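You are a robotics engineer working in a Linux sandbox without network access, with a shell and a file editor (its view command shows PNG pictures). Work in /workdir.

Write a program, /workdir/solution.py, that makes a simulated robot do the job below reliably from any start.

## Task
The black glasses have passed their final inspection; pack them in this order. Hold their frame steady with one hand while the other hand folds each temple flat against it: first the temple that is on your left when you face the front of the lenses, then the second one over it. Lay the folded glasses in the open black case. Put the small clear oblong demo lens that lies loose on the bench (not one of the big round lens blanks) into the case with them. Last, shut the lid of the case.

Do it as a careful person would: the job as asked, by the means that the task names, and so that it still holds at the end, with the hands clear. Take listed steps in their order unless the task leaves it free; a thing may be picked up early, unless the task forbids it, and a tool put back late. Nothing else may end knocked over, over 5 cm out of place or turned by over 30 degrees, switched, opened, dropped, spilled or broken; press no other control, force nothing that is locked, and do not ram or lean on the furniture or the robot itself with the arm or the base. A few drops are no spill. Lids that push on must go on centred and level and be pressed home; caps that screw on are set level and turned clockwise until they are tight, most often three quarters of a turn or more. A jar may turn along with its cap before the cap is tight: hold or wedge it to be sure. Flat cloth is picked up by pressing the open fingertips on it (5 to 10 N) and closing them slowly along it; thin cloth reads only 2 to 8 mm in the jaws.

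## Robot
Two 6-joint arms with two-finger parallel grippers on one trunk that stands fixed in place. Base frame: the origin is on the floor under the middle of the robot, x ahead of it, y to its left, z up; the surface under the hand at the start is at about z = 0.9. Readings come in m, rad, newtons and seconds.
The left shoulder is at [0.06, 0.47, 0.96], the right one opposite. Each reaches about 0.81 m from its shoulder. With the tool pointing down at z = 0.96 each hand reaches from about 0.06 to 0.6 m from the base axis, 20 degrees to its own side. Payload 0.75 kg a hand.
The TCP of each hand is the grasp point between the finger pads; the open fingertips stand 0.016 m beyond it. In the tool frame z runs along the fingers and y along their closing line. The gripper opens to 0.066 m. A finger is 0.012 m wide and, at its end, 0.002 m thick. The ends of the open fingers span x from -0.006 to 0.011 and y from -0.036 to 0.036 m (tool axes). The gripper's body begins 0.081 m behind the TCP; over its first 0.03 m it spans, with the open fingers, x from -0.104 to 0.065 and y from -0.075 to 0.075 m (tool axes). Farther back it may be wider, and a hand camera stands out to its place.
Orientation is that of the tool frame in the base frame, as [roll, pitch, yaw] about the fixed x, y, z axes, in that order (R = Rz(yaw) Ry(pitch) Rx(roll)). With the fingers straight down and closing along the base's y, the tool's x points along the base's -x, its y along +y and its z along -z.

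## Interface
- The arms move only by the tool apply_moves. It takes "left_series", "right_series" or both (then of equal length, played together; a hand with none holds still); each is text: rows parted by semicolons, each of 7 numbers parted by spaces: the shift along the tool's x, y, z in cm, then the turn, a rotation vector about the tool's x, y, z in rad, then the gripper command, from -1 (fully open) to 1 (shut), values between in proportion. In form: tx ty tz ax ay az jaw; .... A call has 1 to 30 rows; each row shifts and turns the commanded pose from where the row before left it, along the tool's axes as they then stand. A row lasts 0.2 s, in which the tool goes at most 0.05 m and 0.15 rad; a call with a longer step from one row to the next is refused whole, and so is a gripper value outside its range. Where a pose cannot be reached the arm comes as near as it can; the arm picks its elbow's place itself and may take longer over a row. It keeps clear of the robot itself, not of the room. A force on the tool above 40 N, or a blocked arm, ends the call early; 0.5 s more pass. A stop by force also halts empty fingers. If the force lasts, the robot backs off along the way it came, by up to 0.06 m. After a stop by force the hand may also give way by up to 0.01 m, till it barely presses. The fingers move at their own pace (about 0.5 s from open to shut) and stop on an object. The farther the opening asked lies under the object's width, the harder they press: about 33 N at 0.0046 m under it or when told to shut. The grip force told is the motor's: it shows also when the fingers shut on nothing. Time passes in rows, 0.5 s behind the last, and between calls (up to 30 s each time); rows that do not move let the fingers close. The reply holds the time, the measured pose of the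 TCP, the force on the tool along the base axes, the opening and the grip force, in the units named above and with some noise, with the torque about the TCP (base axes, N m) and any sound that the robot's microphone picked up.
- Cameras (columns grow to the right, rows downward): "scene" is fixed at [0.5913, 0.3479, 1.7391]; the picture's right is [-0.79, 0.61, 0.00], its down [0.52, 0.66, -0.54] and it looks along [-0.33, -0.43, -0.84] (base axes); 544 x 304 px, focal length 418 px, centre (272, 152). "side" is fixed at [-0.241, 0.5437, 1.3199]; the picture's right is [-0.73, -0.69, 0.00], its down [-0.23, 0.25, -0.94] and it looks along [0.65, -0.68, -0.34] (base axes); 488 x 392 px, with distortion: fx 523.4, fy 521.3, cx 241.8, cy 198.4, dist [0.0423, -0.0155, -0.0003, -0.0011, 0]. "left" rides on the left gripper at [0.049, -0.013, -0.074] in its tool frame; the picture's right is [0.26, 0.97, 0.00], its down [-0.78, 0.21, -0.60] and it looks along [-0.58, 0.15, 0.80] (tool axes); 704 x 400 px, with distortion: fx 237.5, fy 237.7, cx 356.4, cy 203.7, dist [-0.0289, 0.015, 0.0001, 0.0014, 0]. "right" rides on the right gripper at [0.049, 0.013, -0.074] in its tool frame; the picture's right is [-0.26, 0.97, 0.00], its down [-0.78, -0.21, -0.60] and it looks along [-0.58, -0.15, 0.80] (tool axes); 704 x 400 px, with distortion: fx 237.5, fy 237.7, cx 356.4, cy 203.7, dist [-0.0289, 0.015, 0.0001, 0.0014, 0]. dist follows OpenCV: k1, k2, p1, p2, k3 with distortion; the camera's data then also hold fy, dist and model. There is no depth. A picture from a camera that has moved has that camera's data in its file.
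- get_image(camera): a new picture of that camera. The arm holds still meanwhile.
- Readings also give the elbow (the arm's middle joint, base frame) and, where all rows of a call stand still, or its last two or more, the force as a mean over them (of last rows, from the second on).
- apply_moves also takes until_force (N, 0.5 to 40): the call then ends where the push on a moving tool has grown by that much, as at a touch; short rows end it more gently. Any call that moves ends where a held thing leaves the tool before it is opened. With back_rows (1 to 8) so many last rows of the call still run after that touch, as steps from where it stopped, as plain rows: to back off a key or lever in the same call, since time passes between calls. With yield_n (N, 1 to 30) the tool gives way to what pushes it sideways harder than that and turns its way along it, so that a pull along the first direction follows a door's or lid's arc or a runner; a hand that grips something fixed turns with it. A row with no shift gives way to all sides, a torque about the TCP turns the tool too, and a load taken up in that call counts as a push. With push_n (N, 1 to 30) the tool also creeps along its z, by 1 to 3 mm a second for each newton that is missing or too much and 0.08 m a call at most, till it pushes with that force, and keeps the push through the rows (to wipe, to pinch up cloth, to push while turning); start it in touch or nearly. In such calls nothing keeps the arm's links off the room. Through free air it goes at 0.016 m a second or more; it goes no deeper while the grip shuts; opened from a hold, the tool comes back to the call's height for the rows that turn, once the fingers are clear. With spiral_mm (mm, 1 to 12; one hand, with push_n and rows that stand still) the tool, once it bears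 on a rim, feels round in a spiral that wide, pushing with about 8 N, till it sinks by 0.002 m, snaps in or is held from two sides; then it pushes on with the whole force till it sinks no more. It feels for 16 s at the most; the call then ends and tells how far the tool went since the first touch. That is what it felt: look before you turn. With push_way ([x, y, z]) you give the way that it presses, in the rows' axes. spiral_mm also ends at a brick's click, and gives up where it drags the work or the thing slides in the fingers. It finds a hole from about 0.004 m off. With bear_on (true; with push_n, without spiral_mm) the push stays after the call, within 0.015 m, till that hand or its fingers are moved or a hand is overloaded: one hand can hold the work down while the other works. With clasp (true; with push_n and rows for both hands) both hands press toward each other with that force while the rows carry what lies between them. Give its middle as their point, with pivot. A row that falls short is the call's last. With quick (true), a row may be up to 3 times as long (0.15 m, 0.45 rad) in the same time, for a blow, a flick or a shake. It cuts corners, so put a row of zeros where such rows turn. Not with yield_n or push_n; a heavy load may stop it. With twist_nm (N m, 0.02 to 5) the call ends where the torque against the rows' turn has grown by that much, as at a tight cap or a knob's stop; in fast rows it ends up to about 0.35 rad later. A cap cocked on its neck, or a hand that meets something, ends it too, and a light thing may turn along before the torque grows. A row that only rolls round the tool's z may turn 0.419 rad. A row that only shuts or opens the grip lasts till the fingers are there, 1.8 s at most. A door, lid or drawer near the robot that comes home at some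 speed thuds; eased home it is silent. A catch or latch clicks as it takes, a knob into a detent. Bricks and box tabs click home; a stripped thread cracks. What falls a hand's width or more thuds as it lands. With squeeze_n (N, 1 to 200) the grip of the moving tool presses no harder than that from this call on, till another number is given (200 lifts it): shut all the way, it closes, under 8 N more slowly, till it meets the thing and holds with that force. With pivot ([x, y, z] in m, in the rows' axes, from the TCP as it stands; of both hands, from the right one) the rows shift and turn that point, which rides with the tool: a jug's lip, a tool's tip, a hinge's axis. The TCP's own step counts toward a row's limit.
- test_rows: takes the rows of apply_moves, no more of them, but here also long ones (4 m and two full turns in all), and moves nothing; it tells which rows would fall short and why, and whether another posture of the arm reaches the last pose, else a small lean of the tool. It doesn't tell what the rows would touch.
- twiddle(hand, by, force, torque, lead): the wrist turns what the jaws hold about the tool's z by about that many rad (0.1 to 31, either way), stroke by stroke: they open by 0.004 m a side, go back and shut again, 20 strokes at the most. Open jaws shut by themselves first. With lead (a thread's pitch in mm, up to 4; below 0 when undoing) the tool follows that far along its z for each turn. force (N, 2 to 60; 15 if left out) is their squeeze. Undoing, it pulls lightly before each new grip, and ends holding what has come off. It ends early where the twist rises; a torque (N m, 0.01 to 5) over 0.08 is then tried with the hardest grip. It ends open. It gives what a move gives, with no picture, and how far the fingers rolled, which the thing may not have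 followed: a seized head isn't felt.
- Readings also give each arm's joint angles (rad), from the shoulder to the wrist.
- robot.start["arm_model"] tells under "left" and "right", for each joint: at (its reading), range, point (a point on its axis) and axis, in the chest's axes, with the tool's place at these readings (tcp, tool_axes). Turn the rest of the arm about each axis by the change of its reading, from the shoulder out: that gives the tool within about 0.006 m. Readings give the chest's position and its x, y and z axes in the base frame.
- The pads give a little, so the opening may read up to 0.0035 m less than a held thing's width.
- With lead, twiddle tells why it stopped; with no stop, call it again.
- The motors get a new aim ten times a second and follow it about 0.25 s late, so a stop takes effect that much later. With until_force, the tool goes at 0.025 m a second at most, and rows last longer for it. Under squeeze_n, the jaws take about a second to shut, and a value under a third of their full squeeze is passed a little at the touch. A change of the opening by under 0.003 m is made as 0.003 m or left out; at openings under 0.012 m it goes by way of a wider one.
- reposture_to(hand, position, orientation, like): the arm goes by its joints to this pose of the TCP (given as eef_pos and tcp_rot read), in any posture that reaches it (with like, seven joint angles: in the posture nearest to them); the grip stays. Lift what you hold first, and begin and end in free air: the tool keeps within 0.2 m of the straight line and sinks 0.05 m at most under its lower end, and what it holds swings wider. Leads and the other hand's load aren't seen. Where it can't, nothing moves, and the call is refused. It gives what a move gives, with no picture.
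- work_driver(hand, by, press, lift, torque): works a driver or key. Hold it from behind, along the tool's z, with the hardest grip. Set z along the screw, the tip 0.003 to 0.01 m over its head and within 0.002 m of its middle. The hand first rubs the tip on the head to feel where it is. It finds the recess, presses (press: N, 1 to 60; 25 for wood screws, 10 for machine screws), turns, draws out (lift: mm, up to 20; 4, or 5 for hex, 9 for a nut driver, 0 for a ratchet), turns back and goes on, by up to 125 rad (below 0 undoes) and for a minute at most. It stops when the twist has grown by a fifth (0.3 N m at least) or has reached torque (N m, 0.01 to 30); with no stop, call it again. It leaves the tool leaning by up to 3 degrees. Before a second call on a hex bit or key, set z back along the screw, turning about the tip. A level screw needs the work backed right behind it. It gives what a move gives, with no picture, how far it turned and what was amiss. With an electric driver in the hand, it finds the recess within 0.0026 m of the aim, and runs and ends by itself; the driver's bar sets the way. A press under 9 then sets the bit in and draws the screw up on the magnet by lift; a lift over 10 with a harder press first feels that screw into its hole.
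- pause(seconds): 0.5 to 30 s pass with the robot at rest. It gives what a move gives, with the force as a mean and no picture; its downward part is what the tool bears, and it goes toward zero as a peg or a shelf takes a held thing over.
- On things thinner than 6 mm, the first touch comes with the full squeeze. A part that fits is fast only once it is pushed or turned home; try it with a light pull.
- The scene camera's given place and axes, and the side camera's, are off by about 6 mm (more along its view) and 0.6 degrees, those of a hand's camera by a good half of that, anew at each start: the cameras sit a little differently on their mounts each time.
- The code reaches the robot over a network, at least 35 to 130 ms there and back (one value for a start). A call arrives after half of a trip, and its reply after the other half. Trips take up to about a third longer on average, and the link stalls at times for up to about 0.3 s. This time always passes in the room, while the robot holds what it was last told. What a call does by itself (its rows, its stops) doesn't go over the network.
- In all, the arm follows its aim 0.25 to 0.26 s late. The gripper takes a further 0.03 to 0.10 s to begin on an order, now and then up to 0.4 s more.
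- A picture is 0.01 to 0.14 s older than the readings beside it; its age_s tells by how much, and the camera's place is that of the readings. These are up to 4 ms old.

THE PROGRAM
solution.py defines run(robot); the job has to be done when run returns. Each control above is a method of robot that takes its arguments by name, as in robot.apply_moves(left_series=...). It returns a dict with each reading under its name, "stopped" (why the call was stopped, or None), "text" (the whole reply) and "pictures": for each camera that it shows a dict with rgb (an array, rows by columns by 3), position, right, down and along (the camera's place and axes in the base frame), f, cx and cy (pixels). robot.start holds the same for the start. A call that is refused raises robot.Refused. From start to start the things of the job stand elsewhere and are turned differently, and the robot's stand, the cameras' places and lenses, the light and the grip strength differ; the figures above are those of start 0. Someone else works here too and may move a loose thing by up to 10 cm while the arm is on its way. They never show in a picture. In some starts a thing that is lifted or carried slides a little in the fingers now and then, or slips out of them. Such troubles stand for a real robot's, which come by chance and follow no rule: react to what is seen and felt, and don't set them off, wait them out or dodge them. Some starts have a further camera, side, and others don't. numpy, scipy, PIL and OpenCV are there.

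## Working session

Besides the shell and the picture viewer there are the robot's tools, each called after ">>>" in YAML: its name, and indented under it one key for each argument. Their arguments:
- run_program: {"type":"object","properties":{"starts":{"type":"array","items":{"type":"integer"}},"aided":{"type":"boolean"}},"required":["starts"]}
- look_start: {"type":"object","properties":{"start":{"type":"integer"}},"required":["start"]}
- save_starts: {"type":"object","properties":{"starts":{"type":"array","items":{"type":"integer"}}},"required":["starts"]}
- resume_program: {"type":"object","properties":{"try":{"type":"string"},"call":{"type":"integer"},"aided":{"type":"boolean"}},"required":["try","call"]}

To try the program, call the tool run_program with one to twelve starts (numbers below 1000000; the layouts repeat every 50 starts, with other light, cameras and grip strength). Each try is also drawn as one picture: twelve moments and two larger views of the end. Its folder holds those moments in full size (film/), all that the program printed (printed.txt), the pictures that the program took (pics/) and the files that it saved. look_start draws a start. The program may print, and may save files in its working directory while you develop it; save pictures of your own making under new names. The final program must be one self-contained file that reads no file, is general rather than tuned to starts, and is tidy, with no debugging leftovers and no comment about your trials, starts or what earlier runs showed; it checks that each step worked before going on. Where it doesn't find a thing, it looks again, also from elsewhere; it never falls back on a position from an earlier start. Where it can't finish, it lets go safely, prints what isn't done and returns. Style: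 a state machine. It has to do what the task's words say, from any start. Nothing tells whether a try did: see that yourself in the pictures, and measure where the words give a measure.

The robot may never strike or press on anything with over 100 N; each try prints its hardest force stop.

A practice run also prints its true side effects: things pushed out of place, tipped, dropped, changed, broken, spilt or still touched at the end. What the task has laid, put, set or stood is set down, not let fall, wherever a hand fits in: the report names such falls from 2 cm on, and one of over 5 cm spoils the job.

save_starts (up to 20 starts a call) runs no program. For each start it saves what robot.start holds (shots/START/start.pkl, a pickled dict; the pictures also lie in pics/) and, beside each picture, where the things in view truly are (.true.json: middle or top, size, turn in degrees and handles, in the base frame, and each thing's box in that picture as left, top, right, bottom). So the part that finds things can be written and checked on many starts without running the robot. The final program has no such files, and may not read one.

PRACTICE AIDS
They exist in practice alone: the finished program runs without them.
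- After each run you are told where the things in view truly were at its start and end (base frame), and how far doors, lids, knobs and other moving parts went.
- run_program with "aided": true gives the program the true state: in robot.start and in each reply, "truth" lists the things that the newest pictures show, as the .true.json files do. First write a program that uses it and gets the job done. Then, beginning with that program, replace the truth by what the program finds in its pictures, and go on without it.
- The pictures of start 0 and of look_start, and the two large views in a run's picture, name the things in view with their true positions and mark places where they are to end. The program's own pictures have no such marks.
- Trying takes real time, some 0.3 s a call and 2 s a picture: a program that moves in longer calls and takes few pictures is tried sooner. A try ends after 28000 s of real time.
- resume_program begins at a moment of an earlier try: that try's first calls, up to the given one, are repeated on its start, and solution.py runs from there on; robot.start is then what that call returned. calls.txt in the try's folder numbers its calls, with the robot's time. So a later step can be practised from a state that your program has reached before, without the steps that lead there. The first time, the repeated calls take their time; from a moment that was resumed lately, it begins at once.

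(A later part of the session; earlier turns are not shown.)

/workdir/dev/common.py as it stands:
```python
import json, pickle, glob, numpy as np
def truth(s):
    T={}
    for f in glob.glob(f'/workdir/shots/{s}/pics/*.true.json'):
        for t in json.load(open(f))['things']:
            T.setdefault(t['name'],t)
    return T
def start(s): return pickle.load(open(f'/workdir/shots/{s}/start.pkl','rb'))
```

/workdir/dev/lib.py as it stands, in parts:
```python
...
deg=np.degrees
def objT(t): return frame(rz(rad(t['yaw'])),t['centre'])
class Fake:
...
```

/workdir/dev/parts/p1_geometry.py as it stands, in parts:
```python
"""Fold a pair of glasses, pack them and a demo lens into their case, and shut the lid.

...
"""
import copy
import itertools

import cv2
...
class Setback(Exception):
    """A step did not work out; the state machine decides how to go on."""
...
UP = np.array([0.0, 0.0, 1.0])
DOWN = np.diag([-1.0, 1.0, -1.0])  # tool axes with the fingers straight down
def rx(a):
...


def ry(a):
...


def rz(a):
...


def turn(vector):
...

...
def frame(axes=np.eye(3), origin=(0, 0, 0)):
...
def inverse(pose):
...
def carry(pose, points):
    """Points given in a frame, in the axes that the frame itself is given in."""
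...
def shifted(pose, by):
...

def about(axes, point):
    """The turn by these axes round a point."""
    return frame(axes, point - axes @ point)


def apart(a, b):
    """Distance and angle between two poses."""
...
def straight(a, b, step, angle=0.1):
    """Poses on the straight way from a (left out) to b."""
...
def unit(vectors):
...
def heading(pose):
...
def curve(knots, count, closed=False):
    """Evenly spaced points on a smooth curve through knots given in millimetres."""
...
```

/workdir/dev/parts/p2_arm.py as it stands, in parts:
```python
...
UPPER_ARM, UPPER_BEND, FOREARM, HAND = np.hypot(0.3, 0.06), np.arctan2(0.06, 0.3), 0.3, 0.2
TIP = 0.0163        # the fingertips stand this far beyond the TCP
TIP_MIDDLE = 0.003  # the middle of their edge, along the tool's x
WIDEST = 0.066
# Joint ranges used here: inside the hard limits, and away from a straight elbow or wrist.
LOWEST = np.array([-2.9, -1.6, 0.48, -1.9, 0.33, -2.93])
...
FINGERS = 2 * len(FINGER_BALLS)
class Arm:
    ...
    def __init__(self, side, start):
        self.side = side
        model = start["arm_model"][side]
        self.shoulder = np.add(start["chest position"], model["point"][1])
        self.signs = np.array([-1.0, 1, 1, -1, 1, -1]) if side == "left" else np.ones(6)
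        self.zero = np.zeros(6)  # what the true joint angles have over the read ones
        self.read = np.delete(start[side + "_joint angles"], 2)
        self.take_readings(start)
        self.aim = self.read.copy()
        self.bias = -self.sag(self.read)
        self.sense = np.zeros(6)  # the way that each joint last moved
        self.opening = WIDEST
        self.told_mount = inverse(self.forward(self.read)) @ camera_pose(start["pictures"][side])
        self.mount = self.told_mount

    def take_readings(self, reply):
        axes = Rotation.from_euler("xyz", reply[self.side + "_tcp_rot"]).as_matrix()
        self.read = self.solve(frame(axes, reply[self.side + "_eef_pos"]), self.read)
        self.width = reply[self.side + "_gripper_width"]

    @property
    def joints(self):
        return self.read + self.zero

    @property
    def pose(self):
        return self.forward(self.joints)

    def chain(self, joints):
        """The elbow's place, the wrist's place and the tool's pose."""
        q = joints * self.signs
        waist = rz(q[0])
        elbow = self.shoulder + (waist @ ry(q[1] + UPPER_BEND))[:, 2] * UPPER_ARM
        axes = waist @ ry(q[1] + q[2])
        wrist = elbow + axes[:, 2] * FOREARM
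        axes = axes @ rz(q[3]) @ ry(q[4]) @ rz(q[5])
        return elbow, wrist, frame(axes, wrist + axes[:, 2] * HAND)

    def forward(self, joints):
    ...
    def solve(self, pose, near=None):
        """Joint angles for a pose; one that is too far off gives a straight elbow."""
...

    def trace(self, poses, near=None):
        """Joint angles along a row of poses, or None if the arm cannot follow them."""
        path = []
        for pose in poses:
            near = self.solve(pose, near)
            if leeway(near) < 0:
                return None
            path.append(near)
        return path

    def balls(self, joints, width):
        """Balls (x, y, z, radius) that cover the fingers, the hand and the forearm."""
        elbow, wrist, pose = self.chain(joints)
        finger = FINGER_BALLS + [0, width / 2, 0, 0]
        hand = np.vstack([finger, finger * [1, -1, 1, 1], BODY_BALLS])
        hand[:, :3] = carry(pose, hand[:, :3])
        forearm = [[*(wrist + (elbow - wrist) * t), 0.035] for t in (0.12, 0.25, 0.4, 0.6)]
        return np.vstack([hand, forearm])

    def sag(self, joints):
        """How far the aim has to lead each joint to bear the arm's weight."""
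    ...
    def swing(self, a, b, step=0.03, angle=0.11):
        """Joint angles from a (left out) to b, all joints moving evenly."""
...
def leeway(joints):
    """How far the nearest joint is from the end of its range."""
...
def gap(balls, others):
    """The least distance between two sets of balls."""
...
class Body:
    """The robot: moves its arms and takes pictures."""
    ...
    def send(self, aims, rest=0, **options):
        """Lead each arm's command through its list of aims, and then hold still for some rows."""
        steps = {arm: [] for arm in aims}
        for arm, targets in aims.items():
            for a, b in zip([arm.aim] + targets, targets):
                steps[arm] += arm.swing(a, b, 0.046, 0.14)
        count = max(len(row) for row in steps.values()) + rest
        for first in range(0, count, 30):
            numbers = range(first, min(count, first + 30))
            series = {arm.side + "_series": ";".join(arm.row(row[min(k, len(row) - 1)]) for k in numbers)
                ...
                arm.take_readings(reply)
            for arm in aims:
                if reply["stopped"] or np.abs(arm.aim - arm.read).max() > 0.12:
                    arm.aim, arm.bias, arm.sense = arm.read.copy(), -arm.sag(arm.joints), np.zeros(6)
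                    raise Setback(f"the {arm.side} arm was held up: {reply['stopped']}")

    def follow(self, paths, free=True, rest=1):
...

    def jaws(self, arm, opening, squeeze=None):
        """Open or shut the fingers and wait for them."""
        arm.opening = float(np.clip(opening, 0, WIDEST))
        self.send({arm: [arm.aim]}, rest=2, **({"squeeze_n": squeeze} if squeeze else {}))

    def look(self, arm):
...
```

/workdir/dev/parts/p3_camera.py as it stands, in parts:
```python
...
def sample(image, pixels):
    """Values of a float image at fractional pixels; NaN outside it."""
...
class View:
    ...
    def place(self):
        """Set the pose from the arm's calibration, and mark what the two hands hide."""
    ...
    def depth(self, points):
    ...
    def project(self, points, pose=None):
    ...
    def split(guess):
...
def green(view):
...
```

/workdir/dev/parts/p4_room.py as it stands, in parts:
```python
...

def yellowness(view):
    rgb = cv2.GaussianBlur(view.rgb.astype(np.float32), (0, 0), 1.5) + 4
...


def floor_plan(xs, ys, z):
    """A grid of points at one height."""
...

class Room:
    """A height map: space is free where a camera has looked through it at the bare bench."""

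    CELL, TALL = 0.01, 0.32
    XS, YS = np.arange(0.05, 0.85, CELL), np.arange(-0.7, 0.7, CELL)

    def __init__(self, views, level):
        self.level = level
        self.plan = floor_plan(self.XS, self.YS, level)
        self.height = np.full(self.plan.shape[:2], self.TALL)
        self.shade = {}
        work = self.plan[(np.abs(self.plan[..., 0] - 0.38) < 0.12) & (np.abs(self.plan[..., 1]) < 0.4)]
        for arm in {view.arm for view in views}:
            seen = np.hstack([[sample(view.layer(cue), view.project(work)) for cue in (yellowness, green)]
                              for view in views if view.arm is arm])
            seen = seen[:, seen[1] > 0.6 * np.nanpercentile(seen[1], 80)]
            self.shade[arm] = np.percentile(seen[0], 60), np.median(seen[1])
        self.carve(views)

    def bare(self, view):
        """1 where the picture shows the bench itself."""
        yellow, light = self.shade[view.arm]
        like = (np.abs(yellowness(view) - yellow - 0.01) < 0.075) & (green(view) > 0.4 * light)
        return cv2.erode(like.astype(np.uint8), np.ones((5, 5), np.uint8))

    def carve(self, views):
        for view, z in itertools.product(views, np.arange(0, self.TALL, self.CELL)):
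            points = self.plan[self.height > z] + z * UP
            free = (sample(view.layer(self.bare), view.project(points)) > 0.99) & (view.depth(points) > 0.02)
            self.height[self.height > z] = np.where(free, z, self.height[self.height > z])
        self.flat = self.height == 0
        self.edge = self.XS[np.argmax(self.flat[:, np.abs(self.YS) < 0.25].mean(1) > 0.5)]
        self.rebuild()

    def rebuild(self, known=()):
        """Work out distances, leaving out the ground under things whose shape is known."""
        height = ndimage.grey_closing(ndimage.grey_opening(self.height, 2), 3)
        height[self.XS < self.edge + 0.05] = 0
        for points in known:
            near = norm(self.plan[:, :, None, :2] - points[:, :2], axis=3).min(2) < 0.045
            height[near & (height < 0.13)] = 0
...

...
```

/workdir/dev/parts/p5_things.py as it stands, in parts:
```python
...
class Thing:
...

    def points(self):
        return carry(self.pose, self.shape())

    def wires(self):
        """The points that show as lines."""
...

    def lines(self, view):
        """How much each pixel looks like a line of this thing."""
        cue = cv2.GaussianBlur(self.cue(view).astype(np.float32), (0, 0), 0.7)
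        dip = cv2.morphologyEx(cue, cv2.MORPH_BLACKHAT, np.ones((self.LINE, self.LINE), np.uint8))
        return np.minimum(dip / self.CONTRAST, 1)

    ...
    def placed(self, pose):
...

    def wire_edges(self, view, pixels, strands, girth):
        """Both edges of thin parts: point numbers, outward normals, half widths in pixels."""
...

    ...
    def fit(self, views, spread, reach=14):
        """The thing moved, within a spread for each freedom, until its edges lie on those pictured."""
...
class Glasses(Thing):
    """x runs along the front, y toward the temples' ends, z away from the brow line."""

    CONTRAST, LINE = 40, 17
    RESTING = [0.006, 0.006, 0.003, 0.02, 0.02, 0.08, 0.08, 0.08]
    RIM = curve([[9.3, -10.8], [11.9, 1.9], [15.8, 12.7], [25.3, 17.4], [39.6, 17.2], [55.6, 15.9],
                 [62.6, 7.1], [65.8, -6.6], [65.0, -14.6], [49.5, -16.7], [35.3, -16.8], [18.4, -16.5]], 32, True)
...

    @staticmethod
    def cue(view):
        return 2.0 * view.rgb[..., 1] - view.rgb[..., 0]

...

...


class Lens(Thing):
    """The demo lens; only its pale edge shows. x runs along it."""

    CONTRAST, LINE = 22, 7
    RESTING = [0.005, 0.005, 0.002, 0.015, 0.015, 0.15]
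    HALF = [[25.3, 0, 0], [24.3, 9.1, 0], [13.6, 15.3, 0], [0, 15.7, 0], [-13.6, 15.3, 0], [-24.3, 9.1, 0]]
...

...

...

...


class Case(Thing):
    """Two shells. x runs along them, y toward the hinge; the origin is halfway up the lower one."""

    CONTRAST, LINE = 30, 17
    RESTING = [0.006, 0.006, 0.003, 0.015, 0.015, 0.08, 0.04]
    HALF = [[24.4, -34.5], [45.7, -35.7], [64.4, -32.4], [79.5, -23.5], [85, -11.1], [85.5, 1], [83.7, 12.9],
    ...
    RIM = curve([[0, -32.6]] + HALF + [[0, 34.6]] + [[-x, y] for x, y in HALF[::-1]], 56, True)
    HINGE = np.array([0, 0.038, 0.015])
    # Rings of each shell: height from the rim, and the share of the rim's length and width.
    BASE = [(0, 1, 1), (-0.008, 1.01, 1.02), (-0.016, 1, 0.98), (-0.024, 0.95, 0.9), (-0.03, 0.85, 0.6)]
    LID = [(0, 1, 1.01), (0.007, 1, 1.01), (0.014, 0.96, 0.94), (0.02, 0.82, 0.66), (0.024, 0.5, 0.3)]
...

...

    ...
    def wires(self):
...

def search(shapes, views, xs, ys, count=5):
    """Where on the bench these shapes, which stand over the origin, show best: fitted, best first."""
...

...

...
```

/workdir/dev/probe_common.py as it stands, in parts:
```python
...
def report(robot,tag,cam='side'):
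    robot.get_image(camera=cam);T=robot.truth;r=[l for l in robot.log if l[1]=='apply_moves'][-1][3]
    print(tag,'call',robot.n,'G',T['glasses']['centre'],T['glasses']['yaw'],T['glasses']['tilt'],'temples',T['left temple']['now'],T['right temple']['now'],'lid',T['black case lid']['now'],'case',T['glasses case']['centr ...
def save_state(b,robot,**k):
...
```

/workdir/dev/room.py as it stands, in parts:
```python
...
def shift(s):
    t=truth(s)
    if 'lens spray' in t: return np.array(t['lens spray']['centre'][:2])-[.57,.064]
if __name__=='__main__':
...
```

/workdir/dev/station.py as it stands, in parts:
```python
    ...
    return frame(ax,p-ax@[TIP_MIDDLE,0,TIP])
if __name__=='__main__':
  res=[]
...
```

View /workdir/dev/m.png

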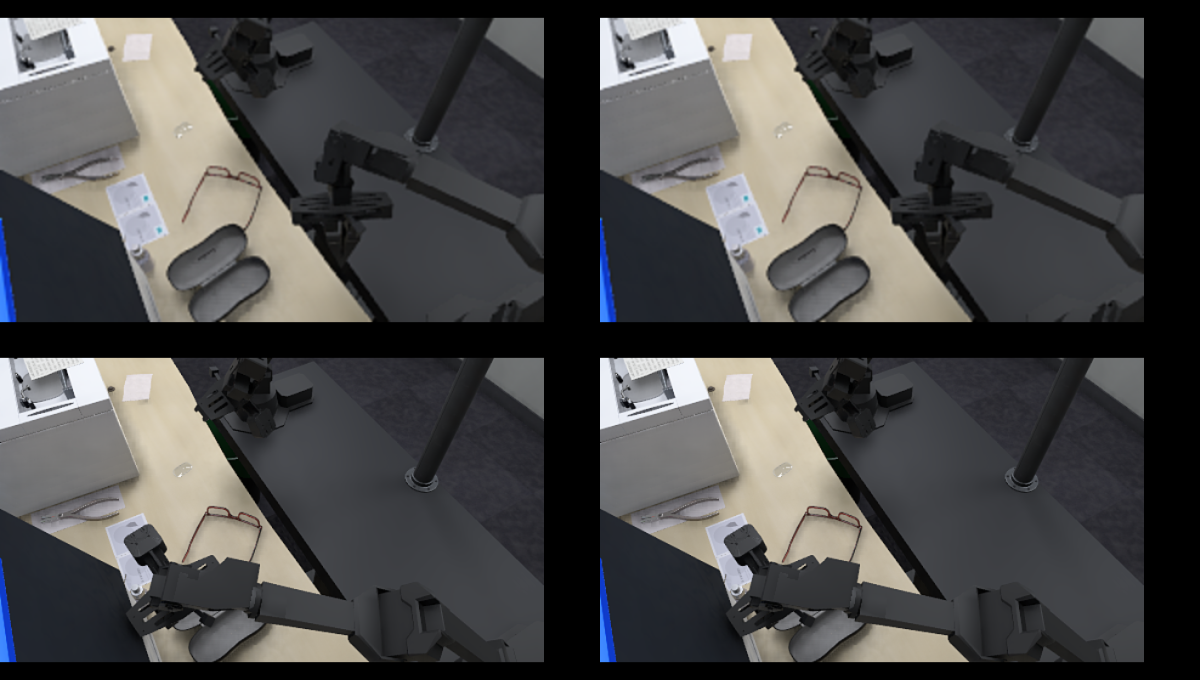

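```bash
cd /workdir/dev; cp -r parts parts_v0; python3 - <<'E'
import re
p='parts/p5_things.py';s=open(p).read()
a=s.index("    RIM = curve([[9.3");b=s.index("    @staticmethod\n    def cue(view):\n        return 2.0")
s=s[:a]+'''    RIM = curve([[9.7, -10.6], [12.2, 1.4], [15.8, 12.4], [25.4, 17.0], [39.4, 16.7], [55.5, 15.5],
                 [62.7, 6.9], [65.4, -5.8], [64.0, -14.2], [49.6, -16.5], [35.2, -15.9], [18.5, -15.6]], 32, True)
    RIM = np.column_stack([RIM[:, 0], 1.642 * RIM[:, 0] ** 2 + 0.0135 * RIM[:, 1] - 0.0066, RIM[:, 1]])
    BRIDGE = np.array([[x, -0.0065, -0.0122] for x in (-0.004, 0, 0.004)])
    TEMPLE = curve([[70.0, 5.9, -12.4], [71.4, 30.4, -12.9], [72.4, 54.5, -13.5], [72.3, 81.1, -14.2],
                    [70.0, 103.5, -13.8], [68.0, 115.3, -9.9], [65.3, 130.1, -2.4], [62.7, 143.1, 5.2]], 24)
    HINGE = np.array([0.067, 0.0055, -0.013])
    STRANDS = np.split(np.arange(115), [32, 64, 67, 91])
    GIRTH = np.array([[2.45, 2.4, 2.45]] * 64 + [[5.5, 2.4, 5.5]] * 3
                     + 2 * [[2.4, 2.4, height] for height in (5.2, 4.0, 3.5) for _ in range(8)]) / 1000

'''+s[b:]
s=s.replace('''    def points(self):
        return carry(self.pose, self.shape())
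''','''    @property
    def merit(self):
        return (self.support - 0.25) * self.probes

    @property
    def seen(self):
        return self.support > self.CONVINCING and self.probes > 30

    def points(self):
        return carry(self.pose, self.shape())
''')
s=s.replace('''    def wire_edges(self''','''    def bent(self, angles):
        return type(self)(self.pose, angles)

    def lying(self, axes, level):
        """A copy with these axes that rests on a surface, over the origin."""
        lowest = (self.shape() @ axes[2]).min() - self.SKIN
        return self.placed(frame(axes, [0, 0, level - lowest]))

    def wire_edges(self''')
s=s.replace("    CONTRAST, LINE = 40, 17\n",'    NAME, CONTRAST, LINE, CONVINCING, SKIN = "glasses", 40, 17, 0.45, 0.002\n')
s=s.replace("    CONTRAST, LINE = 22, 7\n",'    NAME, CONTRAST, LINE, CONVINCING, SKIN = "demo lens", 22, 7, 0.38, 0.0025\n')
s=s.replace("    CONTRAST, LINE = 30, 17\n",'    NAME, CONTRAST, LINE, CONVINCING, SKIN = "case", 30, 17, 0.38, 0.0\n')
s=s.replace("    HINGE = np.array([0, 0.038, 0.015])\n","    HINGE = np.array([0, 0.038, 0.015])\n    FLOOR, OPEN = -0.012, rad(138)\n")
a=s.index("def search(");
s=s[:a]+'''def best(things):
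    return max(things, key=lambda thing: thing.merit)


def search(shapes, views, middle, reach, count=5):
    """The best fit of these shapes, which stand over the origin, within reach of a place."""
    cell, rung = 0.003, 0.004
    xs, ys = (np.arange(at - far, at + far, cell) for at, far in zip(middle, np.broadcast_to(reach, 2)))
    rim = int(0.17 / cell)
    slices, peaks = {}, []

    def evidence(height):
        if height not in slices:
            plan = floor_plan(xs[0] + cell * np.arange(-rim, len(xs) + rim),
                              ys[0] + cell * np.arange(-rim, len(ys) + rim), height * rung)
            seen = np.array([np.where(view.depth(plan) > 0.02,
                                      sample(view.layer(shapes[0].lines), view.project(plan)), np.nan)
                             for view in views])
            mean = (np.nansum(seen, 0) / (np.isfinite(seen).sum(0) + 1)).astype(np.float32)
            slices[height] = cv2.GaussianBlur(mean, (0, 0), 0.7) - cv2.GaussianBlur(mean, (0, 0), 3)
        return slices[height]

    yaws = np.arange(72) * np.pi / 36
    for shape in shapes:
        score = np.zeros((len(yaws), len(xs), len(ys)), np.float32)
        for layer, yaw in zip(score, yaws):
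            cells = np.round(shape.wires() @ rz(yaw).T / [cell, cell, rung]).astype(int) + [rim, rim, 0]
            for i, j, height in cells:
                layer += evidence(height)[i:i + len(xs), j:j + len(ys)]
        tops = np.argwhere(score == ndimage.maximum_filter(score, 7, mode=("wrap", "nearest", "nearest")))
        for k, i, j in tops[np.argsort(-score[tuple(tops.T)])[:count]]:
            peaks.append(shape.placed(frame(rz(yaws[k]), [xs[i], ys[j], 0]) @ shape.pose))
    return best(thing.fit(views, thing.RESTING, 8) for thing in peaks)
'''
s=s.replace('''    def lines(self, view):
        """How much each pixel looks like a line of this thing."""
        cue = cv2.GaussianBlur(self.cue(view).astype(np.float32), (0, 0), 0.7)
        dip = cv2.morphologyEx(cue, cv2.MORPH_BLACKHAT, np.ones((self.LINE, self.LINE), np.uint8))
        return np.minimum(dip / self.CONTRAST, 1)''','''    @classmethod
    def lines(cls, view):
        """How much each pixel looks like a line of this thing."""
        cue = cv2.GaussianBlur(cls.cue(view).astype(np.float32), (0, 0), 0.7)
        dip = cv2.morphologyEx(cue, cv2.MORPH_BLACKHAT, np.ones((cls.LINE, cls.LINE), np.uint8))
        return np.minimum(dip / cls.CONTRAST, 1)''')
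open(p,'w').write(s)

p='parts/p4_room.py';s=open(p).read()
a=s.index("class Room:")
s=s[:a]+'''class Room:
    """A height map: space is free where a camera has looked through it at the bare bench."""

    CELL, TALL = 0.01, 0.32
    XS, YS = np.arange(0.05, 0.85, CELL), np.arange(-0.7, 0.7, CELL)

    def __init__(self, views):
        self.plan = floor_plan(self.XS, self.YS, BENCH)
        work = self.plan[(np.abs(self.plan[..., 0] - 0.38) < 0.12) & (np.abs(self.plan[..., 1]) < 0.4)]
        self.shade = {}
        for arm in {view.arm for view in views}:
            seen = np.hstack([[sample(view.layer(cue), view.project(work)) for cue in (yellowness, green)]
                              for view in views if view.arm is arm])
            seen = seen[:, seen[1] > 0.6 * np.nanpercentile(seen[1], 80)]
            self.shade[arm] = np.percentile(seen[0], 60), np.median(seen[1])
        height = np.full(self.plan.shape[:2], self.TALL)
        for view, z in itertools.product(views, np.arange(0, self.TALL, self.CELL)):
            points = self.plan[height > z] + z * UP
            free = (sample(view.layer(self.bare), view.project(points)) > 0.99) & (view.depth(points) > 0.02)
            height[height > z] = np.where(free, z, height[height > z])
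        self.edge = self.XS[np.argmax((height[:, np.abs(self.YS) < 0.25] == 0).mean(1) > 0.5)]
        self.height = ndimage.grey_closing(ndimage.grey_opening(height, 2), 3)
        self.height[self.XS < self.edge + 0.05] = 0
        self.leave_out([])

    def bare(self, view):
        """1 where the picture shows the bench itself."""
        yellow, light = self.shade[view.arm]
        like = (np.abs(yellowness(view) - yellow - 0.01) < 0.075) & (green(view) > 0.4 * light)
        return cv2.erode(like.astype(np.uint8), np.ones((5, 5), np.uint8))

    def leave_out(self, things):
        """Take things whose shape is known off the map, and work out the distances to the rest."""
        for thing in things:
            off = cKDTree(thing.points()[:, :2]).query(self.plan[..., :2])[0]
            self.height[(off < 0.025) & (self.height < 0.13) | (off < 0.015) & (self.height < self.TALL)] = 0
        solid = self.height[..., None] > np.arange(0.015, 0.45, self.CELL)
        self.distance = ndimage.distance_transform_edt(~solid, self.CELL)

    def clearance(self, balls):
        """How far each ball is from what stands on the bench."""
        cells = (balls[:, :3] - [self.XS[0], self.YS[0], BENCH + 0.015]) / self.CELL
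        return ndimage.map_coordinates(self.distance, cells.T, order=1, mode="nearest") - balls[:, 3]

    def bears(self, points):
        """Whether there is empty bench under all these points."""
        i, j = np.round((points[:, :2] - [self.XS[0], self.YS[0]]) / self.CELL).astype(int).T
        return points[:, 0].min() > self.edge + 0.025 and self.height[i, j].max() < 0.015
'''
s=s.replace("def yellowness","BENCH = 0.9\n\n\ndef yellowness",1)
open(p,'w').write(s)

p='parts/p2_arm.py';s=open(p).read()
s=s.replace('''            for arm in aims:
                if reply["stopped"] or np.abs(arm.aim - arm.read).max() > 0.12:
                    arm.aim, arm.bias, arm.sense = arm.read.copy(), -arm.sag(arm.joints), np.zeros(6)
                    raise Setback(f"the {arm.side} arm was held up: {reply['stopped']}")
''','''            if reply["stopped"] or any(np.abs(arm.aim - arm.read).max() > 0.12 for arm in aims):
                for arm in aims:
                    arm.aim_here()
                raise Setback(f"a move was cut short: {reply['stopped']}")
''')
s=s.replace('''        self.aim = self.read.copy()
        self.bias = -self.sag(self.read)
        self.sense = np.zeros(6)  # the way that each joint last moved
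''','''        self.aim_here()
''')
s=s.replace('''    @property
    def joints(self):''','''    def aim_here(self):
        """Note that the command now lies where the arm is."""
        self.aim = self.read.copy()
        self.bias = -self.sag(self.joints)
        self.sense = np.zeros(6)  # the way that each joint last moved

    @property
    def joints(self):''')
a=s.index("    def trace(");b=s.index("    def balls(")
s=s[:a]+'''    def in_reach(self, pose):
        """The pose, leant toward the shoulder about the fingertips as far as the reach asks."""
        tips = carry(pose, TIPS)
        axis = unit(np.cross(tips - self.shoulder, UP))
        for angle in rad(np.arange(0, 40, 2)):
            leant = about(turn(axis * angle), tips) @ pose
            if self.solve(leant)[2] > LOWEST[2] + 0.06:
                return leant
        return pose

'''+s[b:]
s=s.replace('''TIP = 0.0163        # the fingertips stand this far beyond the TCP
TIP_MIDDLE = 0.003  # the middle of their edge, along the tool's x
''','''TIP = 0.0163  # the fingertips stand this far beyond the TCP
TIPS = np.array([0.003, 0, TIP])  # the point midway between them
''')
s=s.replace('''    def jaws(self, arm, opening, squeeze=None):
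        """Open or shut the fingers and wait for them."""
        arm.opening = float(np.clip(opening, 0, WIDEST))
        self.send({arm: [arm.aim]}, rest=2, **({"squeeze_n": squeeze} if squeeze else {}))
''','''    def jaws(self, arm, opening, squeeze=200):
        """Open or shut the fingers and wait till they stand."""
        arm.opening = min(opening, WIDEST)
        for _ in range(4):
            before = arm.width
            self.send({arm: [arm.aim]}, rest=1, squeeze_n=squeeze)
            if min(abs(arm.width - before), abs(arm.width - arm.opening)) < 0.001:
                break
''')
open(p,'w').write(s)
p='parts/p1_geometry.py';s=open(p).read()
s=s.replace("import copy\nimport itertools\n","import collections\nimport copy\nimport enum\nimport itertools\n")
s=s.replace('''def about(axes''','''def backed(pose, by):
    """A tool pose drawn back along the fingers."""
    return shifted(pose, -by * pose[:3, 2])


def about(axes''')
open(p,'w').write(s)
E
cat > parts/p6_planner.py <<'E'


# ---------------------------------------------------------------- where the hands go

AMPLE = 0.012  # slack beyond which one way is as good as another
LEFT_TEMPLE, RIGHT_TEMPLE = 0, 1
FOLDED = rad([89, 85])  # the second temple comes to rest on the first
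Grip = collections.namedtuple("Grip", "pose opening squeeze press width")


def at_tips(axes, point):
    """The tool's pose that has these axes and puts the fingertips at a point."""
    return frame(axes, point - axes @ TIPS)


def frame_grips(any_way=False):
    """Pinches on one lens of the glasses; unless any way will do, the camera has the temples in view."""
    for lean, side, flip in itertools.product(rad([0, 12, -12, 24, -24]), (-1, 1), (-1, 1)):
        if any_way or flip == side:
            axes = rz(side * rad(5)) @ ry(lean) @ rz(np.pi * (flip < 0)) @ DOWN
            tips = [side * 0.035, -0.0012, 0.012] + 0.01 * axes[:, 2]
            yield Grip(at_tips(axes, tips), 0.034, 200, 0.0, 0.007)


def lens_grips(any_way=False):
    """Grips on the lens's edge, with the fingertips on the bench; along it, unless any way will do."""
    for lean, quarter in itertools.product(rad([0, 10, -10, 20, -20, 30, -30]), range(4)):
        pose = at_tips(rz(quarter * np.pi / 2) @ ry(lean) @ DOWN, [0, 0, 0.005 * abs(lean) - 0.0022])
        if quarter % 2:
            yield Grip(pose, WIDEST, 14, 0.0035, 0.051)
        elif any_way:
            yield Grip(pose, 0.052, 14, 0.0035, 0.031)


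def temple_push(temple, angle, slant):
    """In the glasses' frame: shut fingertips against the outer side of a temple at this angle."""
    side = 1 if temple == RIGHT_TEMPLE else -1
    tips = Glasses.HINGE * [side, 1, 1] + rz(side * angle) @ [side * 0.008, 0.085, 0]
    return at_tips(rz(-side * slant[0]) @ rx(-slant[1]) @ rz(np.pi / 2) @ DOWN, tips)


def lid_frame(case, angle):
    return case.pose @ about(rx(-angle), Case.HINGE)


def lid_push(case, angle, axes):
    """Shut fingertips behind the lid's free edge at this angle; they rise a little less than it."""
    radius = np.interp(angle, rad([60, 90, 115]), [0.064, 0.065, 0.069])
    return case.pose @ at_tips(axes, Case.HINGE + rx(-angle - rad(24)) @ [0, -radius, 0])


class Space:
    """What an arm has to keep clear of. Fingers and load may touch the bench and the work, if there is any."""

    def __init__(self, arm, room, width, other, things, work=(), load=None):
        self.arm, self.room, self.width, self.other, self.at_work = arm, room, width, other, len(work) > 0
        far = [np.full((1, 3), 9.0)]
        self.aside = cKDTree(np.vstack(far + [thing.points() for thing in things]))
        self.all = cKDTree(np.vstack([self.aside.data] + [thing.points() for thing in work]))
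        self.load = np.zeros((0, 3)) if load is None else load.points()[::3]

    def slack(self, joints):
        """By how much the arm at these joint angles could be off without harm."""
        reach = 0.15 * leeway(joints)
        if reach < 0:
            return reach
        balls = self.arm.balls(joints, self.width)
        load = np.column_stack([carry(self.arm.forward(joints), self.load), np.full(len(self.load), 0.003)])
        ends, rest = np.vstack([load, balls[:FINGERS]]), balls[FINGERS:]
        wary = rest if self.at_work else np.vstack([ends, rest])
        return min(reach,
                   (wary[:, 2] - wary[:, 3]).min() - BENCH,
                   self.room.clearance(wary).min() - 0.012,
                   self.room.clearance(ends).min() + 0.02,
                   gap(wary, self.other) - 0.015,
                   gap(ends, self.other[FINGERS:]) - 0.01,
                   (self.all.query(rest[:, :3])[0] - rest[:, 3]).min() - 0.004,
                   (self.aside.query(ends[:, :3])[0] - ends[:, 3]).min())

    def least(self, path, bound=-0.01):
        """The least slack along a path of joint angles; it gives up once that is under a bound."""
        least = AMPLE
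        for joints in path:
            least = min(least, self.slack(joints))
            if least <= bound:
                break
        return least

    def along(self, poses, bound=-0.01):
        """The least slack on straight lines through poses."""
        way = poses[:1] + [pose for a, b in zip(poses, poses[1:]) for pose in straight(a, b, 0.04, 0.3)]
        path = [self.arm.solve(pose) for pose in way]
        reach = 0.15 * min(map(leeway, path))
        return reach if reach <= bound else self.least(path, bound)

    def detours(self, start, goal):
        """Places to go by: none at first, then higher and higher ones, then any."""
        yield []
        for rise in (0.025, 0.05, 0.08, 0.12):
            over = [self.arm.solve(self.arm.in_reach(shifted(self.arm.forward(end), rise * UP)))
                    for end in (start, goal)]
            yield from (over[:1], over[1:], over)
        chance = np.random.default_rng(0)
        for scale in np.linspace(0.1, 0.6, 150):
            aside = scale * chance.normal([0, -0.7, 0.3, 0, 0, 0], [0.7, 0.5, 0.7, 0.7, 0.7, 1])
            yield [start + (goal - start) * t + aside for t in np.sort(chance.uniform(size=2))]

    def route(self, goal):
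        """A clear path of joint angles from where the arm is."""
        start = self.arm.joints
        enough = min(AMPLE, self.slack(start), self.slack(goal)) - 0.002

        def options():
            for vias in self.detours(start, goal):
                yield [joints for a, b in zip([start] + vias, vias + [goal]) for joints in self.arm.swing(a, b)]

        return choose(options(), self.least, f"way for the {self.arm.side} arm", enough, min(enough, 0) - 0.006)


def rate(options, slack, enough=AMPLE, least=0.0):
    """The first option with enough slack, or else the one with the most; None if none has the least."""
    found = None
    for option in options:
        value = slack(option, least)
        if value > least:
            found, least = option, value
            if value >= enough:
                break
    return found, least if found is not None else -1.0


def choose(options, slack, what, enough=AMPLE, least=0.0):
    found = rate(options, slack, enough, least)[0]
    if found is None:
        raise Setback(f"there is no clear {what}")
    return found


class Planner:
    """Knows where the things are, and works out grips and poses that keep clear of everything else."""

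    def __init__(self, body, room):
        self.body, self.room = body, room
        self.things = {}  # by kind: what lies on the bench or in the case
        self.held = {}    # by arm: what it holds, in the tool's frame

    def space(self, arm, width, work=(), load=None, without=(), other=None):
        """The arm's space, with some things taken as work and some kinds left out."""
        partner = self.body.other(arm)
        things = list(self.things.values())
        if other is None:
            other = partner.joints
            if partner in self.held:
                things.append(self.in_hand(partner))
        left_out = {type(thing) for thing in [*work, load]} | set(without)
        return Space(arm, self.room, width, partner.balls(other, partner.width),
                     [thing for thing in things if type(thing) not in left_out], work, load)

    def in_hand(self, arm):
        return self.held[arm].placed(arm.pose @ self.held[arm].pose)

    def home(self, arm):
        return arm.solve(frame(DOWN, [0.24, np.sign(arm.shoulder[1]) * 0.36, BENCH + 0.19]))

    def aside(self, arm):
        """Where the other arm waits while this one works."""
        return self.home(self.body.other(arm))

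    @staticmethod
    def way_in(arm, pose, drop=None):
        """Two stops before a pose, and the pose. The last stretch is a drop, or else along the fingers."""
        low = arm.in_reach(backed(pose, 0.03) if drop is None else shifted(pose, drop * UP))
        return [arm.in_reach(backed(low, 0.05)), low, pose]

    def viewpoints(self, arm, target, count):
        """Joint angles from which the hand's camera has a place in clear view, from different sides."""
        space = self.space(arm, WIDEST, load=self.held.get(arm))
        options = []
        for bearing, tilt, roll, distance in itertools.product(
                rad(np.arange(0, 360, 45)), rad([12, 35]), rad(np.arange(0, 360, 45)), (0.21, 0.27)):
            axes = rz(bearing) @ ry(tilt) @ rz(roll) @ DOWN
            camera = target - distance * axes @ unit(np.array([-0.2, 0, 1]))
            pose = frame(axes, camera - axes @ arm.mount[:3, 3])
            joints = arm.solve(pose)
            if pose[2, 3] > BENCH + 0.11 and leeway(joints) > 0.1 and camera[2] - target[2] > 0.7 * distance:
                options.append((joints, camera))
        last, cameras = arm.joints, []
        for _ in range(count):
            options.sort(key=lambda option: np.abs(option[0] - last).sum())
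            for joints, camera in options:
                if all(norm(camera - used) > 0.07 for used in cameras) and space.slack(joints) > AMPLE:
                    last = joints
                    cameras.append(camera)
                    yield joints
                    break

    # ---- taking things up and passing them on

    def grip_slack(self, arm, thing, grip, bound):
        way = self.way_in(arm, thing.pose @ grip.pose)
        if min(leeway(arm.solve(pose)) for pose in way) < 0:
            return -1.0
        return self.space(arm, grip.opening, [thing], other=self.aside(arm)).along(way, bound)

    def packing_grips(self, kind):
        """The grips with which the left hand could do the rest of the work on a thing, and their slack."""
        thing, rated = self.things[kind], []
        for grip in (frame_grips if kind is Glasses else lens_grips)():
            load = thing.placed(inverse(grip.pose))
            slack = self.stowage(load)[1]
            if kind is Glasses and slack > 0:
                slack = min(slack, self.station(load)[1])
            if slack > 0:
                rated.append((grip, slack))
        return rated

    def direct_grip(self, thing, grips, least=0.0):
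        """The best of these rated grips for the left hand on a thing, and its slack."""
        return rate(grips, lambda rated, bound: rated[1] if rated[1] <= bound else min(
            rated[1], self.grip_slack(self.body.left, thing, rated[0], bound)), least=least)

    def spots(self, thing):
        """Free places for a thing between the arms."""
        others = cKDTree(np.vstack([other.points()[:, :2] for other in self.things.values()
                                    if type(other) is not type(thing)]))
        shape = thing.lying(np.eye(3), BENCH)
        for x, y, yaw in itertools.product(self.room.edge + np.arange(0.045, 0.24, 0.02),
                                           np.arange(-0.11, 0.12, 0.02), rad(np.arange(0, 360, 20))):
            spot = shape.placed(frame(rz(yaw), [x, y, 0]) @ shape.pose)
            points = spot.points()[::2]
            if self.room.bears(points) and others.query(points[:, :2])[0].min() > 0.025:
                yield spot

    def relay(self, thing, grips):
        """An arm and a grip that take a thing to a spot where one of these rated grips fits: all three."""
        spots = sorted(self.spots(thing), key=lambda spot: -min(spot.points()[:, 0].min() - self.room.edge, 0.06)
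                       + 0.1 * apart(spot.pose, thing.pose)[0] + 0.005 * apart(spot.pose, thing.pose)[1])
        takes = [(arm, grip, self.grip_slack(arm, thing, grip, 0.0)) for arm in self.body.arms[::-1]
                 for grip in (frame_grips if type(thing) is Glasses else lens_grips)(any_way=True)]
        takes = [take for take in takes if take[2] > 0]
        most = max([take[2] for take in takes], default=0.0)
        plan, least = None, 0.0
        for spot in spots:
            then = self.direct_grip(spot, grips, least)[1]
            if then > least:
                take, slack = rate(takes, lambda take, bound: take[2] if take[2] <= bound else min(
                    take[2], then, self.grip_slack(take[0], spot, take[1], bound)), min(then, most), least)
                if slack > least:
                    plan, least = (*take[:2], spot), slack
                if least >= min(most, max(rated[1] for rated in grips)) - 0.002:
                    break
        if plan is None:
            raise Setback(f"neither hand can bring the {thing.NAME} within the left hand's reach")
        return plan

    # ---- folding

    def slant(self, glasses, temple, holder, least=0.0):
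        """How the right hand is best slanted to fold a temple, and its slack."""
        space = self.space(self.body.right, 0.0, [glasses], other=holder)

        def slack(slant, bound):
            poses = [glasses.pose @ temple_push(temple, angle, slant) for angle in rad([-15, 15, 45, 70, 95])]
            return space.along([backed(poses[0], 0.05), *poses, shifted(poses[-1], 0.04 * glasses.pose[:3, 1])], bound)

        return rate(itertools.product(rad([22, 32, 12]), rad([82, 70])), slack, least=least)

    def station(self, load):
        """Where the left hand best holds the glasses up for the right one, and the slack."""
        holder = self.body.left
        space = self.space(holder, 0.007, load=load, other=self.aside(holder))

        def slack(pose, bound):
            joints = holder.solve(pose @ inverse(load.pose))
            least = space.least([joints])
            for temple in (LEFT_TEMPLE, RIGHT_TEMPLE):
                if least > bound:
                    least = min(least, self.slant(load.placed(pose), temple, joints, bound)[1])
            return least

        poses = (frame(rz(yaw) @ rx(rad(38)), [self.room.edge + x, y, BENCH + z]) for z, x, y, yaw in
                 itertools.product((0.05, 0.07, 0.1), (0.09, 0.06), (0.02, -0.02, 0.06), rad([155, 140, 170, 125])))
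        return rate(poses, slack, AMPLE - 0.004)

    # ---- packing

    def berths(self, load):
        """Where a thing may lie in the case, in the case's frame, and the drop that leads there."""
        if type(load) is Glasses:
            for tilt, side in itertools.product(rad([0, 8, -8, 15, -15]), (1, -1)):
                stood = load.bent(FOLDED).lying(rz(np.pi * (side < 0)) @ rx(tilt), Case.FLOOR)
                yield shifted(stood.pose, [0, -0.011 * side, 0]), 0.04
            return
        under = carry(inverse(self.things[Case].pose), self.things[Glasses].points())
        under = under[np.abs(under[:, 0]) < 0.04]
        tops = {y: under[np.abs(under[:, 1] - y) < 0.02, 2].max(initial=Case.FLOOR)
                for y in (0.0, 0.006, -0.006, 0.012, -0.012)}
        y = min(tops, key=lambda y: round(tops[y] / 0.01))
        for tilt, side in itertools.product(rad([0, 10, -10, 20, -20]), (1, -1)):
            yield frame(rz(np.pi * (side < 0)) @ rx(tilt), [0, y, tops[y] + 0.011]), 0.035

    def stowage(self, load):
        """The best berth for what the left hand holds, with its drop, and the slack."""
        arm, case = self.body.left, self.things[Case]
        glasses = type(load) is Glasses
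        space = self.space(arm, 0.02 if glasses else WIDEST, [case] if glasses else [case, self.things[Glasses]],
                           load.bent(FOLDED) if glasses else load, other=self.aside(arm))
        return rate(self.berths(load), lambda berth, bound: space.along(
            self.way_in(arm, case.pose @ berth[0] @ inverse(load.pose), berth[1]), bound), AMPLE - 0.004)

    # ---- the lid

    def lid_grip(self):
        """A pinch on an end wall of the lid, in the lid's frame, and the angle that it can be turned to."""
        arm, case = self.body.left, self.things[Case]
        space = self.space(arm, 0.03, [case], without=(Glasses, Lens))
        grips = [at_tips(rx(Case.OPEN + lean) @ rz(roll) @ DOWN, [end * 0.083, 0.002, 0.026])
                 for lean in rad([10, 0, 20, 30, 40, -10]) for end in (1, -1) for roll in rad([90, -90])]
        for angle in rad([95, 101, 106, 111, 116]):
            def slack(grip, bound):
                poses = [lid_frame(case, a) @ grip for a in np.linspace(case.angles[0], angle, 4)]
                return space.along(self.way_in(arm, poses[0]) + poses[1:] + [backed(poses[-1], 0.035)], bound)

            grip = rate(grips, slack, least=0.004 if angle < rad(110) else 0.0)[0]
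            if grip is not None:
                return grip, angle
        raise Setback("there is no clear grip on the lid")

    def lid_sweep(self, case, axes):
        """The poses that push the lid over: down behind it, and then along its arc."""
        poses = [lid_push(case, angle, axes) for angle in np.linspace(case.angles[0], rad(22), 10)]
        behind = shifted(poses[0], case.pose[:3, :3] @ rx(-case.angles[0]) @ [0, 0, 0.016])
        return self.way_in(self.body.left, behind, 0.04) + poses

    def lid_axes(self):
        """The tool's axes, in the case's frame, for pushing the lid over."""
        case = self.things[Case]
        space = self.space(self.body.left, 0.0, [case], without=(Glasses, Lens))
        options = (rx(lean) @ ry(cant) @ rz(roll) @ DOWN for lean, cant, roll in itertools.product(
            rad([0, -12, 10, 20, 30]), rad([0, 20, -20, 35, -35]), rad([0, 180, 90, 270])))
        return choose(options, lambda axes, bound: space.along(self.lid_sweep(case, axes), bound), "push on the lid")
E
cat > t_plan.py <<'E'
from lib import *
import time
def rooms(run):
    Lg,b,V=load(run);return b,V
def synth(s,base):
    """room of a start made by shifting a real map"""
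    r=copy.copy(base);d=SHIFT[s];r.height=ndimage.shift(base.height,(round(d[0]/.01),round(d[1]/.01)),order=0,mode='nearest');r.edge=base.edge+d[0];return r
def things(s):
    T=truth(s);C=objT(T['glasses case']);C[2,3]=.915
    return {Glasses:Glasses(objT(T['glasses']),[0,0]),Case:Case(C,[rad(138)]),Lens:Lens(objT(T['demo lens']))}
def shift(s):
    T,T0=truth(s),truth(0)
    for n in('lens spray','precision screwdriver','rinse bottle','spray button'):
        if n in T: return np.subtract(T[n]['centre'],T0[n]['centre'])[:2]
    E=[t for f in glob.glob(f'/workdir/shots/{s}/pics/*.true.json') for t in __import__('json').load(open(f))['things'] if t['name']=='lens envelope']
    if E:
        x=E[0]['centre'][0]-.547;y=min(t['centre'][1] for t in E)+.12;return np.array([round(x/.05)*.05,round(y/.05)*.05])
    return np.array([.1,0])
SHIFT={s:shift(s) for s in range(40)}
def lean(g): return round(deg(np.arccos(-g.pose[2,2])))
if __name__=='__main__':
  if not os.path.exists('room0.pkl'):
    b,V=rooms('014_start0');r=Room(V[:16]);r.leave_out(things(0).values());r.shade=None;pickle.dump(r.__dict__,open('room0.pkl','wb'))
  base=Room.__new__(Room);base.__dict__.update(pickle.load(open('room0.pkl','rb')));base.height[(base.height<.13)&(base.plan[...,0]<.48)]=0
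  for s in map(int,sys.argv[1:]) if sys.argv[1:] else range(40):
    b=Body(Fake(start(s)));r=synth(s,base);P=Planner(b,r);P.things=things(s);r.leave_out(P.things.values());out=[]
    for a in b.arms: a.read=P.home(a)
    for kind in(Glasses,Lens):
        t=time.time();G=P.packing_grips(kind);t1=time.time()-t;g,sl=P.direct_grip(P.things[kind],G);o='%d grips %.1fs'%(len(G),t1)
        try:
            if sl<.004:
                t=time.time();arm,grip,spot=P.relay(P.things[kind],G);s0=P.grip_slack(arm,P.things[kind],grip,0);g,sl=P.direct_grip(spot,G)
                o+=' relay %s%d %.0f (%.2f %.2f %.0f) %.1fs'%(arm.side[0],lean(grip),s0*1e3,*spot.pose[:2,3],deg(heading(spot.pose)),time.time()-t)
            load_=P.things[kind].placed(inverse(g[0].pose));o+=' lean %d sl %.0f'%(lean(g[0]),sl*1e3)
            if kind is Glasses:
                S,_=P.station(load_);o+=' st %.2f %.2f %.2f %.0f'%(*S[:3,3],deg(heading(S)))
                P.things[kind]=Glasses(P.things[Case].pose@P.stowage(load_)[0][0],FOLDED)
        except Setback as e: o+=' !!'+str(e)[:20];P.things[Glasses]=Glasses(P.things[Case].pose@frame(origin=[0,-.011,.006]),FOLDED)
        out.append(o)
    try:
        g,a=P.lid_grip();o='lid %.0f'%deg(a);P.things[Case]=P.things[Case].bent([a+.07]);ax=P.lid_axes();o+=' push %.0f'%deg(np.arccos(-ax[2,2]))
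    except Setback as e: o='!!'+str(e)
    print(s,SHIFT[s].round(2),' | '.join(out+[o]))
E
python3 t_plan.py
```

```text
0 [0. 0.] 0 grips 5.8s !!neither hand can bri | 14 grips 0.1s relay r0 12 (0.37 -0.11 -160) 0.3s lean 30 sl 12 | lid 106 push 0
1 [0.1  0.05] 0 grips 3.1s !!neither hand can bri | 14 grips 0.0s relay r10 12 (0.45 -0.09 -160) 0.7s lean 30 sl 12 | lid 95 push 0
2 [0.   0.05] 0 grips 5.2s !!neither hand can bri | 14 grips 0.1s relay r0 12 (0.35 -0.11 160) 0.3s lean 30 sl 12 | lid 111 push 0
3 [ 0.   -0.05] 0 grips 6.4s !!neither hand can bri | 14 grips 0.1s relay r0 12 (0.35 -0.11 -140) 0.3s lean 20 sl 12 | lid 101 push 0
4 [0.05 0.  ] 0 grips 4.0s !!neither hand can bri | 14 grips 0.0s relay r0 12 (0.40 -0.11 0) 0.5s lean 30 sl 12 | lid 95 push 0
5 [ 0.   -0.05] 0 grips 4.9s !!neither hand can bri | 14 grips 0.0s relay r0 12 (0.35 -0.11 40) 0.3s lean 20 sl 12 | lid 95 push 0
6 [0.05 0.1 ] 0 grips 3.5s !!neither hand can bri | 14 grips 0.0s relay r0 12 (0.40 -0.11 0) 0.4s lean 30 sl 12 | lid 95 push 0
7 [ 0.   -0.05] 0 grips 4.8s !!neither hand can bri | 14 grips 0.0s relay r0 12 (0.37 -0.11 -160) 0.3s lean 30 sl 12 | lid 95 push 20
8 [0.   0.05] 0 grips 4.6s !!neither hand can bri | 14 grips 0.0s relay r0 12 (0.39 -0.11 0) 0.7s lean 30 sl 12 | lid 95 push 0
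9 [0.05 0.1 ] 0 grips 4.1s !!neither hand can bri | 14 grips 0.1s relay r0 12 (0.40 -0.11 0) 1.0s lean 30 sl 12 | lid 101 push 0
10 [ 0.   -0.05] 0 grips 3.6s !!neither hand can bri | 14 grips 0.0s relay r0 12 (0.33 -0.11 -100) 2.4s lean 30 sl 11 | lid 95 push 0
11 [0.1  0.05] 0 grips 3.2s !!neither hand can bri | 14 grips 0.0s relay r30 12 (0.45 -0.09 -120) 1.3s lean 30 sl 12 | lid 95 push 0
12 [0. 0.] 0 grips 3.8s !!neither hand can bri | 14 grips 0.0s relay r0 12 (0.39 -0.11 180) 0.3s lean 30 sl 12 | lid 95 push 0
13 [0.   0.05] 0 grips 4.8s !!neither hand can bri | 14 grips 0.0s relay r0 12 (0.39 -0.11 20) 0.3s lean 30 sl 12 | lid 95 push 20
14 [ 0.   -0.05] 0 grips 5.9s !!neither hand can bri | 14 grips 0.1s relay r10 12 (0.41 -0.11 60) 0.3s lean 30 sl 12 | lid 95 push 0
15 [0.05 0.  ] 0 grips 4.6s !!neither hand can bri | 14 grips 0.0s relay r0 12 (0.40 -0.11 180) 0.4s lean 30 sl 12 | lid 95 push 30
16 [0.05 0.  ] 0 grips 4.9s !!neither hand can bri | 14 grips 0.0s relay r0 12 (0.42 -0.11 20) 0.5s lean 30 sl 12 | lid 95 push 36
17 [ 0.   -0.05] 0 grips 6.6s !!neither hand can bri | 14 grips 0.1s relay r0 12 (0.37 -0.11 60) 0.3s lean 30 sl 12 | lid 95 push 0
18 [0.1  0.05] 0 grips 3.1s !!neither hand can bri | 14 grips 0.1s relay r0 12 (0.45 -0.09 -160) 0.8s lean 30 sl 12 | lid 111 push 0
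19 [ 0.   -0.05] 0 grips 6.1s !!neither hand can bri | 14 grips 0.0s relay r0 12 (0.35 -0.11 -20) 0.4s lean 30 sl 12 | lid 95 push 20
20 [0.05 0.  ] 0 grips 3.4s !!neither hand can bri | 14 grips 0.0s relay r0 12 (0.40 -0.11 -120) 0.3s lean 30 sl 12 | lid 95 push 20
21 [0.05 0.1 ] 0 grips 3.8s !!neither hand can bri | 14 grips 0.0s relay r30 12 (0.42 -0.11 -160) 0.5s lean 30 sl 12 | lid 95 push 0
22 [ 0.   -0.05] 0 grips 4.5s !!neither hand can bri | 14 grips 0.0s relay r0 12 (0.35 -0.11 160) 0.9s lean 30 sl 12 | lid 95 push 0
23 [0.   0.05] 0 grips 4.4s !!neither hand can bri | 14 grips 0.0s relay r0 12 (0.39 -0.11 60) 0.4s lean 30 sl 12 | lid 95 push 20
24 [0.05 0.05] 0 grips 3.9s !!neither hand can bri | 14 grips 0.0s relay r0 12 (0.40 -0.11 60) 0.6s lean 30 sl 12 | lid 95 push 0
25 [0. 0.] 0 grips 4.7s !!neither hand can bri | 14 grips 0.0s relay r0 12 (0.37 -0.11 60) 0.4s lean 30 sl 12 | lid 95 push 0
26 [0.05 0.  ] 0 grips 2.9s !!neither hand can bri | 14 grips 0.0s relay r0 12 (0.42 -0.11 20) 1.1s lean 30 sl 12 | lid 95 push 22
27 [0.1 0. ] 0 grips 3.0s !!neither hand can bri | 14 grips 0.0s relay r0 12 (0.45 -0.07 0) 1.8s lean 30 sl 12 | lid 95 push 0
28 [0.   0.05] 0 grips 4.8s !!neither hand can bri | 14 grips 0.1s relay r0 12 (0.37 -0.11 60) 0.3s lean 30 sl 12 | lid 95 push 0
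29 [0.05 0.  ] 0 grips 4.3s !!neither hand can bri | 14 grips 0.1s relay r0 12 (0.40 -0.11 -120) 0.5s lean 30 sl 12 | lid 101 push 0
30 [ 0.   -0.05] 0 grips 5.0s !!neither hand can bri | 14 grips 0.1s relay r0 12 (0.39 -0.11 0) 0.3s lean 30 sl 12 | lid 95 push 0
31 [0.   0.05] 0 grips 4.7s !!neither hand can bri | 14 grips 0.0s relay r0 12 (0.35 -0.11 -20) 0.4s lean 30 sl 12 | lid 95 push 0
32 [0.05 0.  ] 0 grips 3.9s !!neither hand can bri | 14 grips 0.0s relay r0 12 (0.40 -0.11 0) 0.6s lean 30 sl 12 | lid 95 push 20
33 [ 0.05 -0.05] 0 grips 4.5s !!neither hand can bri | 14 grips 0.0s relay r0 12 (0.40 -0.11 -120) 0.4s lean 30 sl 12 | lid 95 push 20
34 [0.1  0.05] 0 grips 2.9s !!neither hand can bri | 14 grips 0.1s relay r0 12 (0.45 -0.09 -120) 0.8s lean 30 sl 12 | lid 95 push 0
35 [0.05 0.05] 0 grips 3.8s !!neither hand can bri | 14 grips 0.0s relay r0 12 (0.42 -0.09 180) 0.7s lean 30 sl 12 | lid 95 push 0
36 [0.1 0. ] 0 grips 3.0s !!neither hand can bri | 14 grips 0.0s relay r0 12 (0.45 -0.07 180) 1.3s lean 30 sl 12 | lid 95 push 20
37 [0.   0.05] 0 grips 4.1s !!neither hand can bri | 14 grips 0.0s relay r0 12 (0.39 -0.11 -160) 0.3s lean 30 sl 12 | lid 95 push 0
38 [0.1 0. ] 0 grips 3.0s !!neither hand can bri | 14 grips 0.0s relay r30 11 (0.45 -0.09 -160) 1.2s lean 30 sl 12 | lid 95 push 36
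39 [0.05 0.  ] 0 grips 4.4s !!neither hand can bri | 14 grips 0.0s relay r0 12 (0.40 -0.11 0) 0.4s lean 30 sl 12 | lid 95 push 0
```

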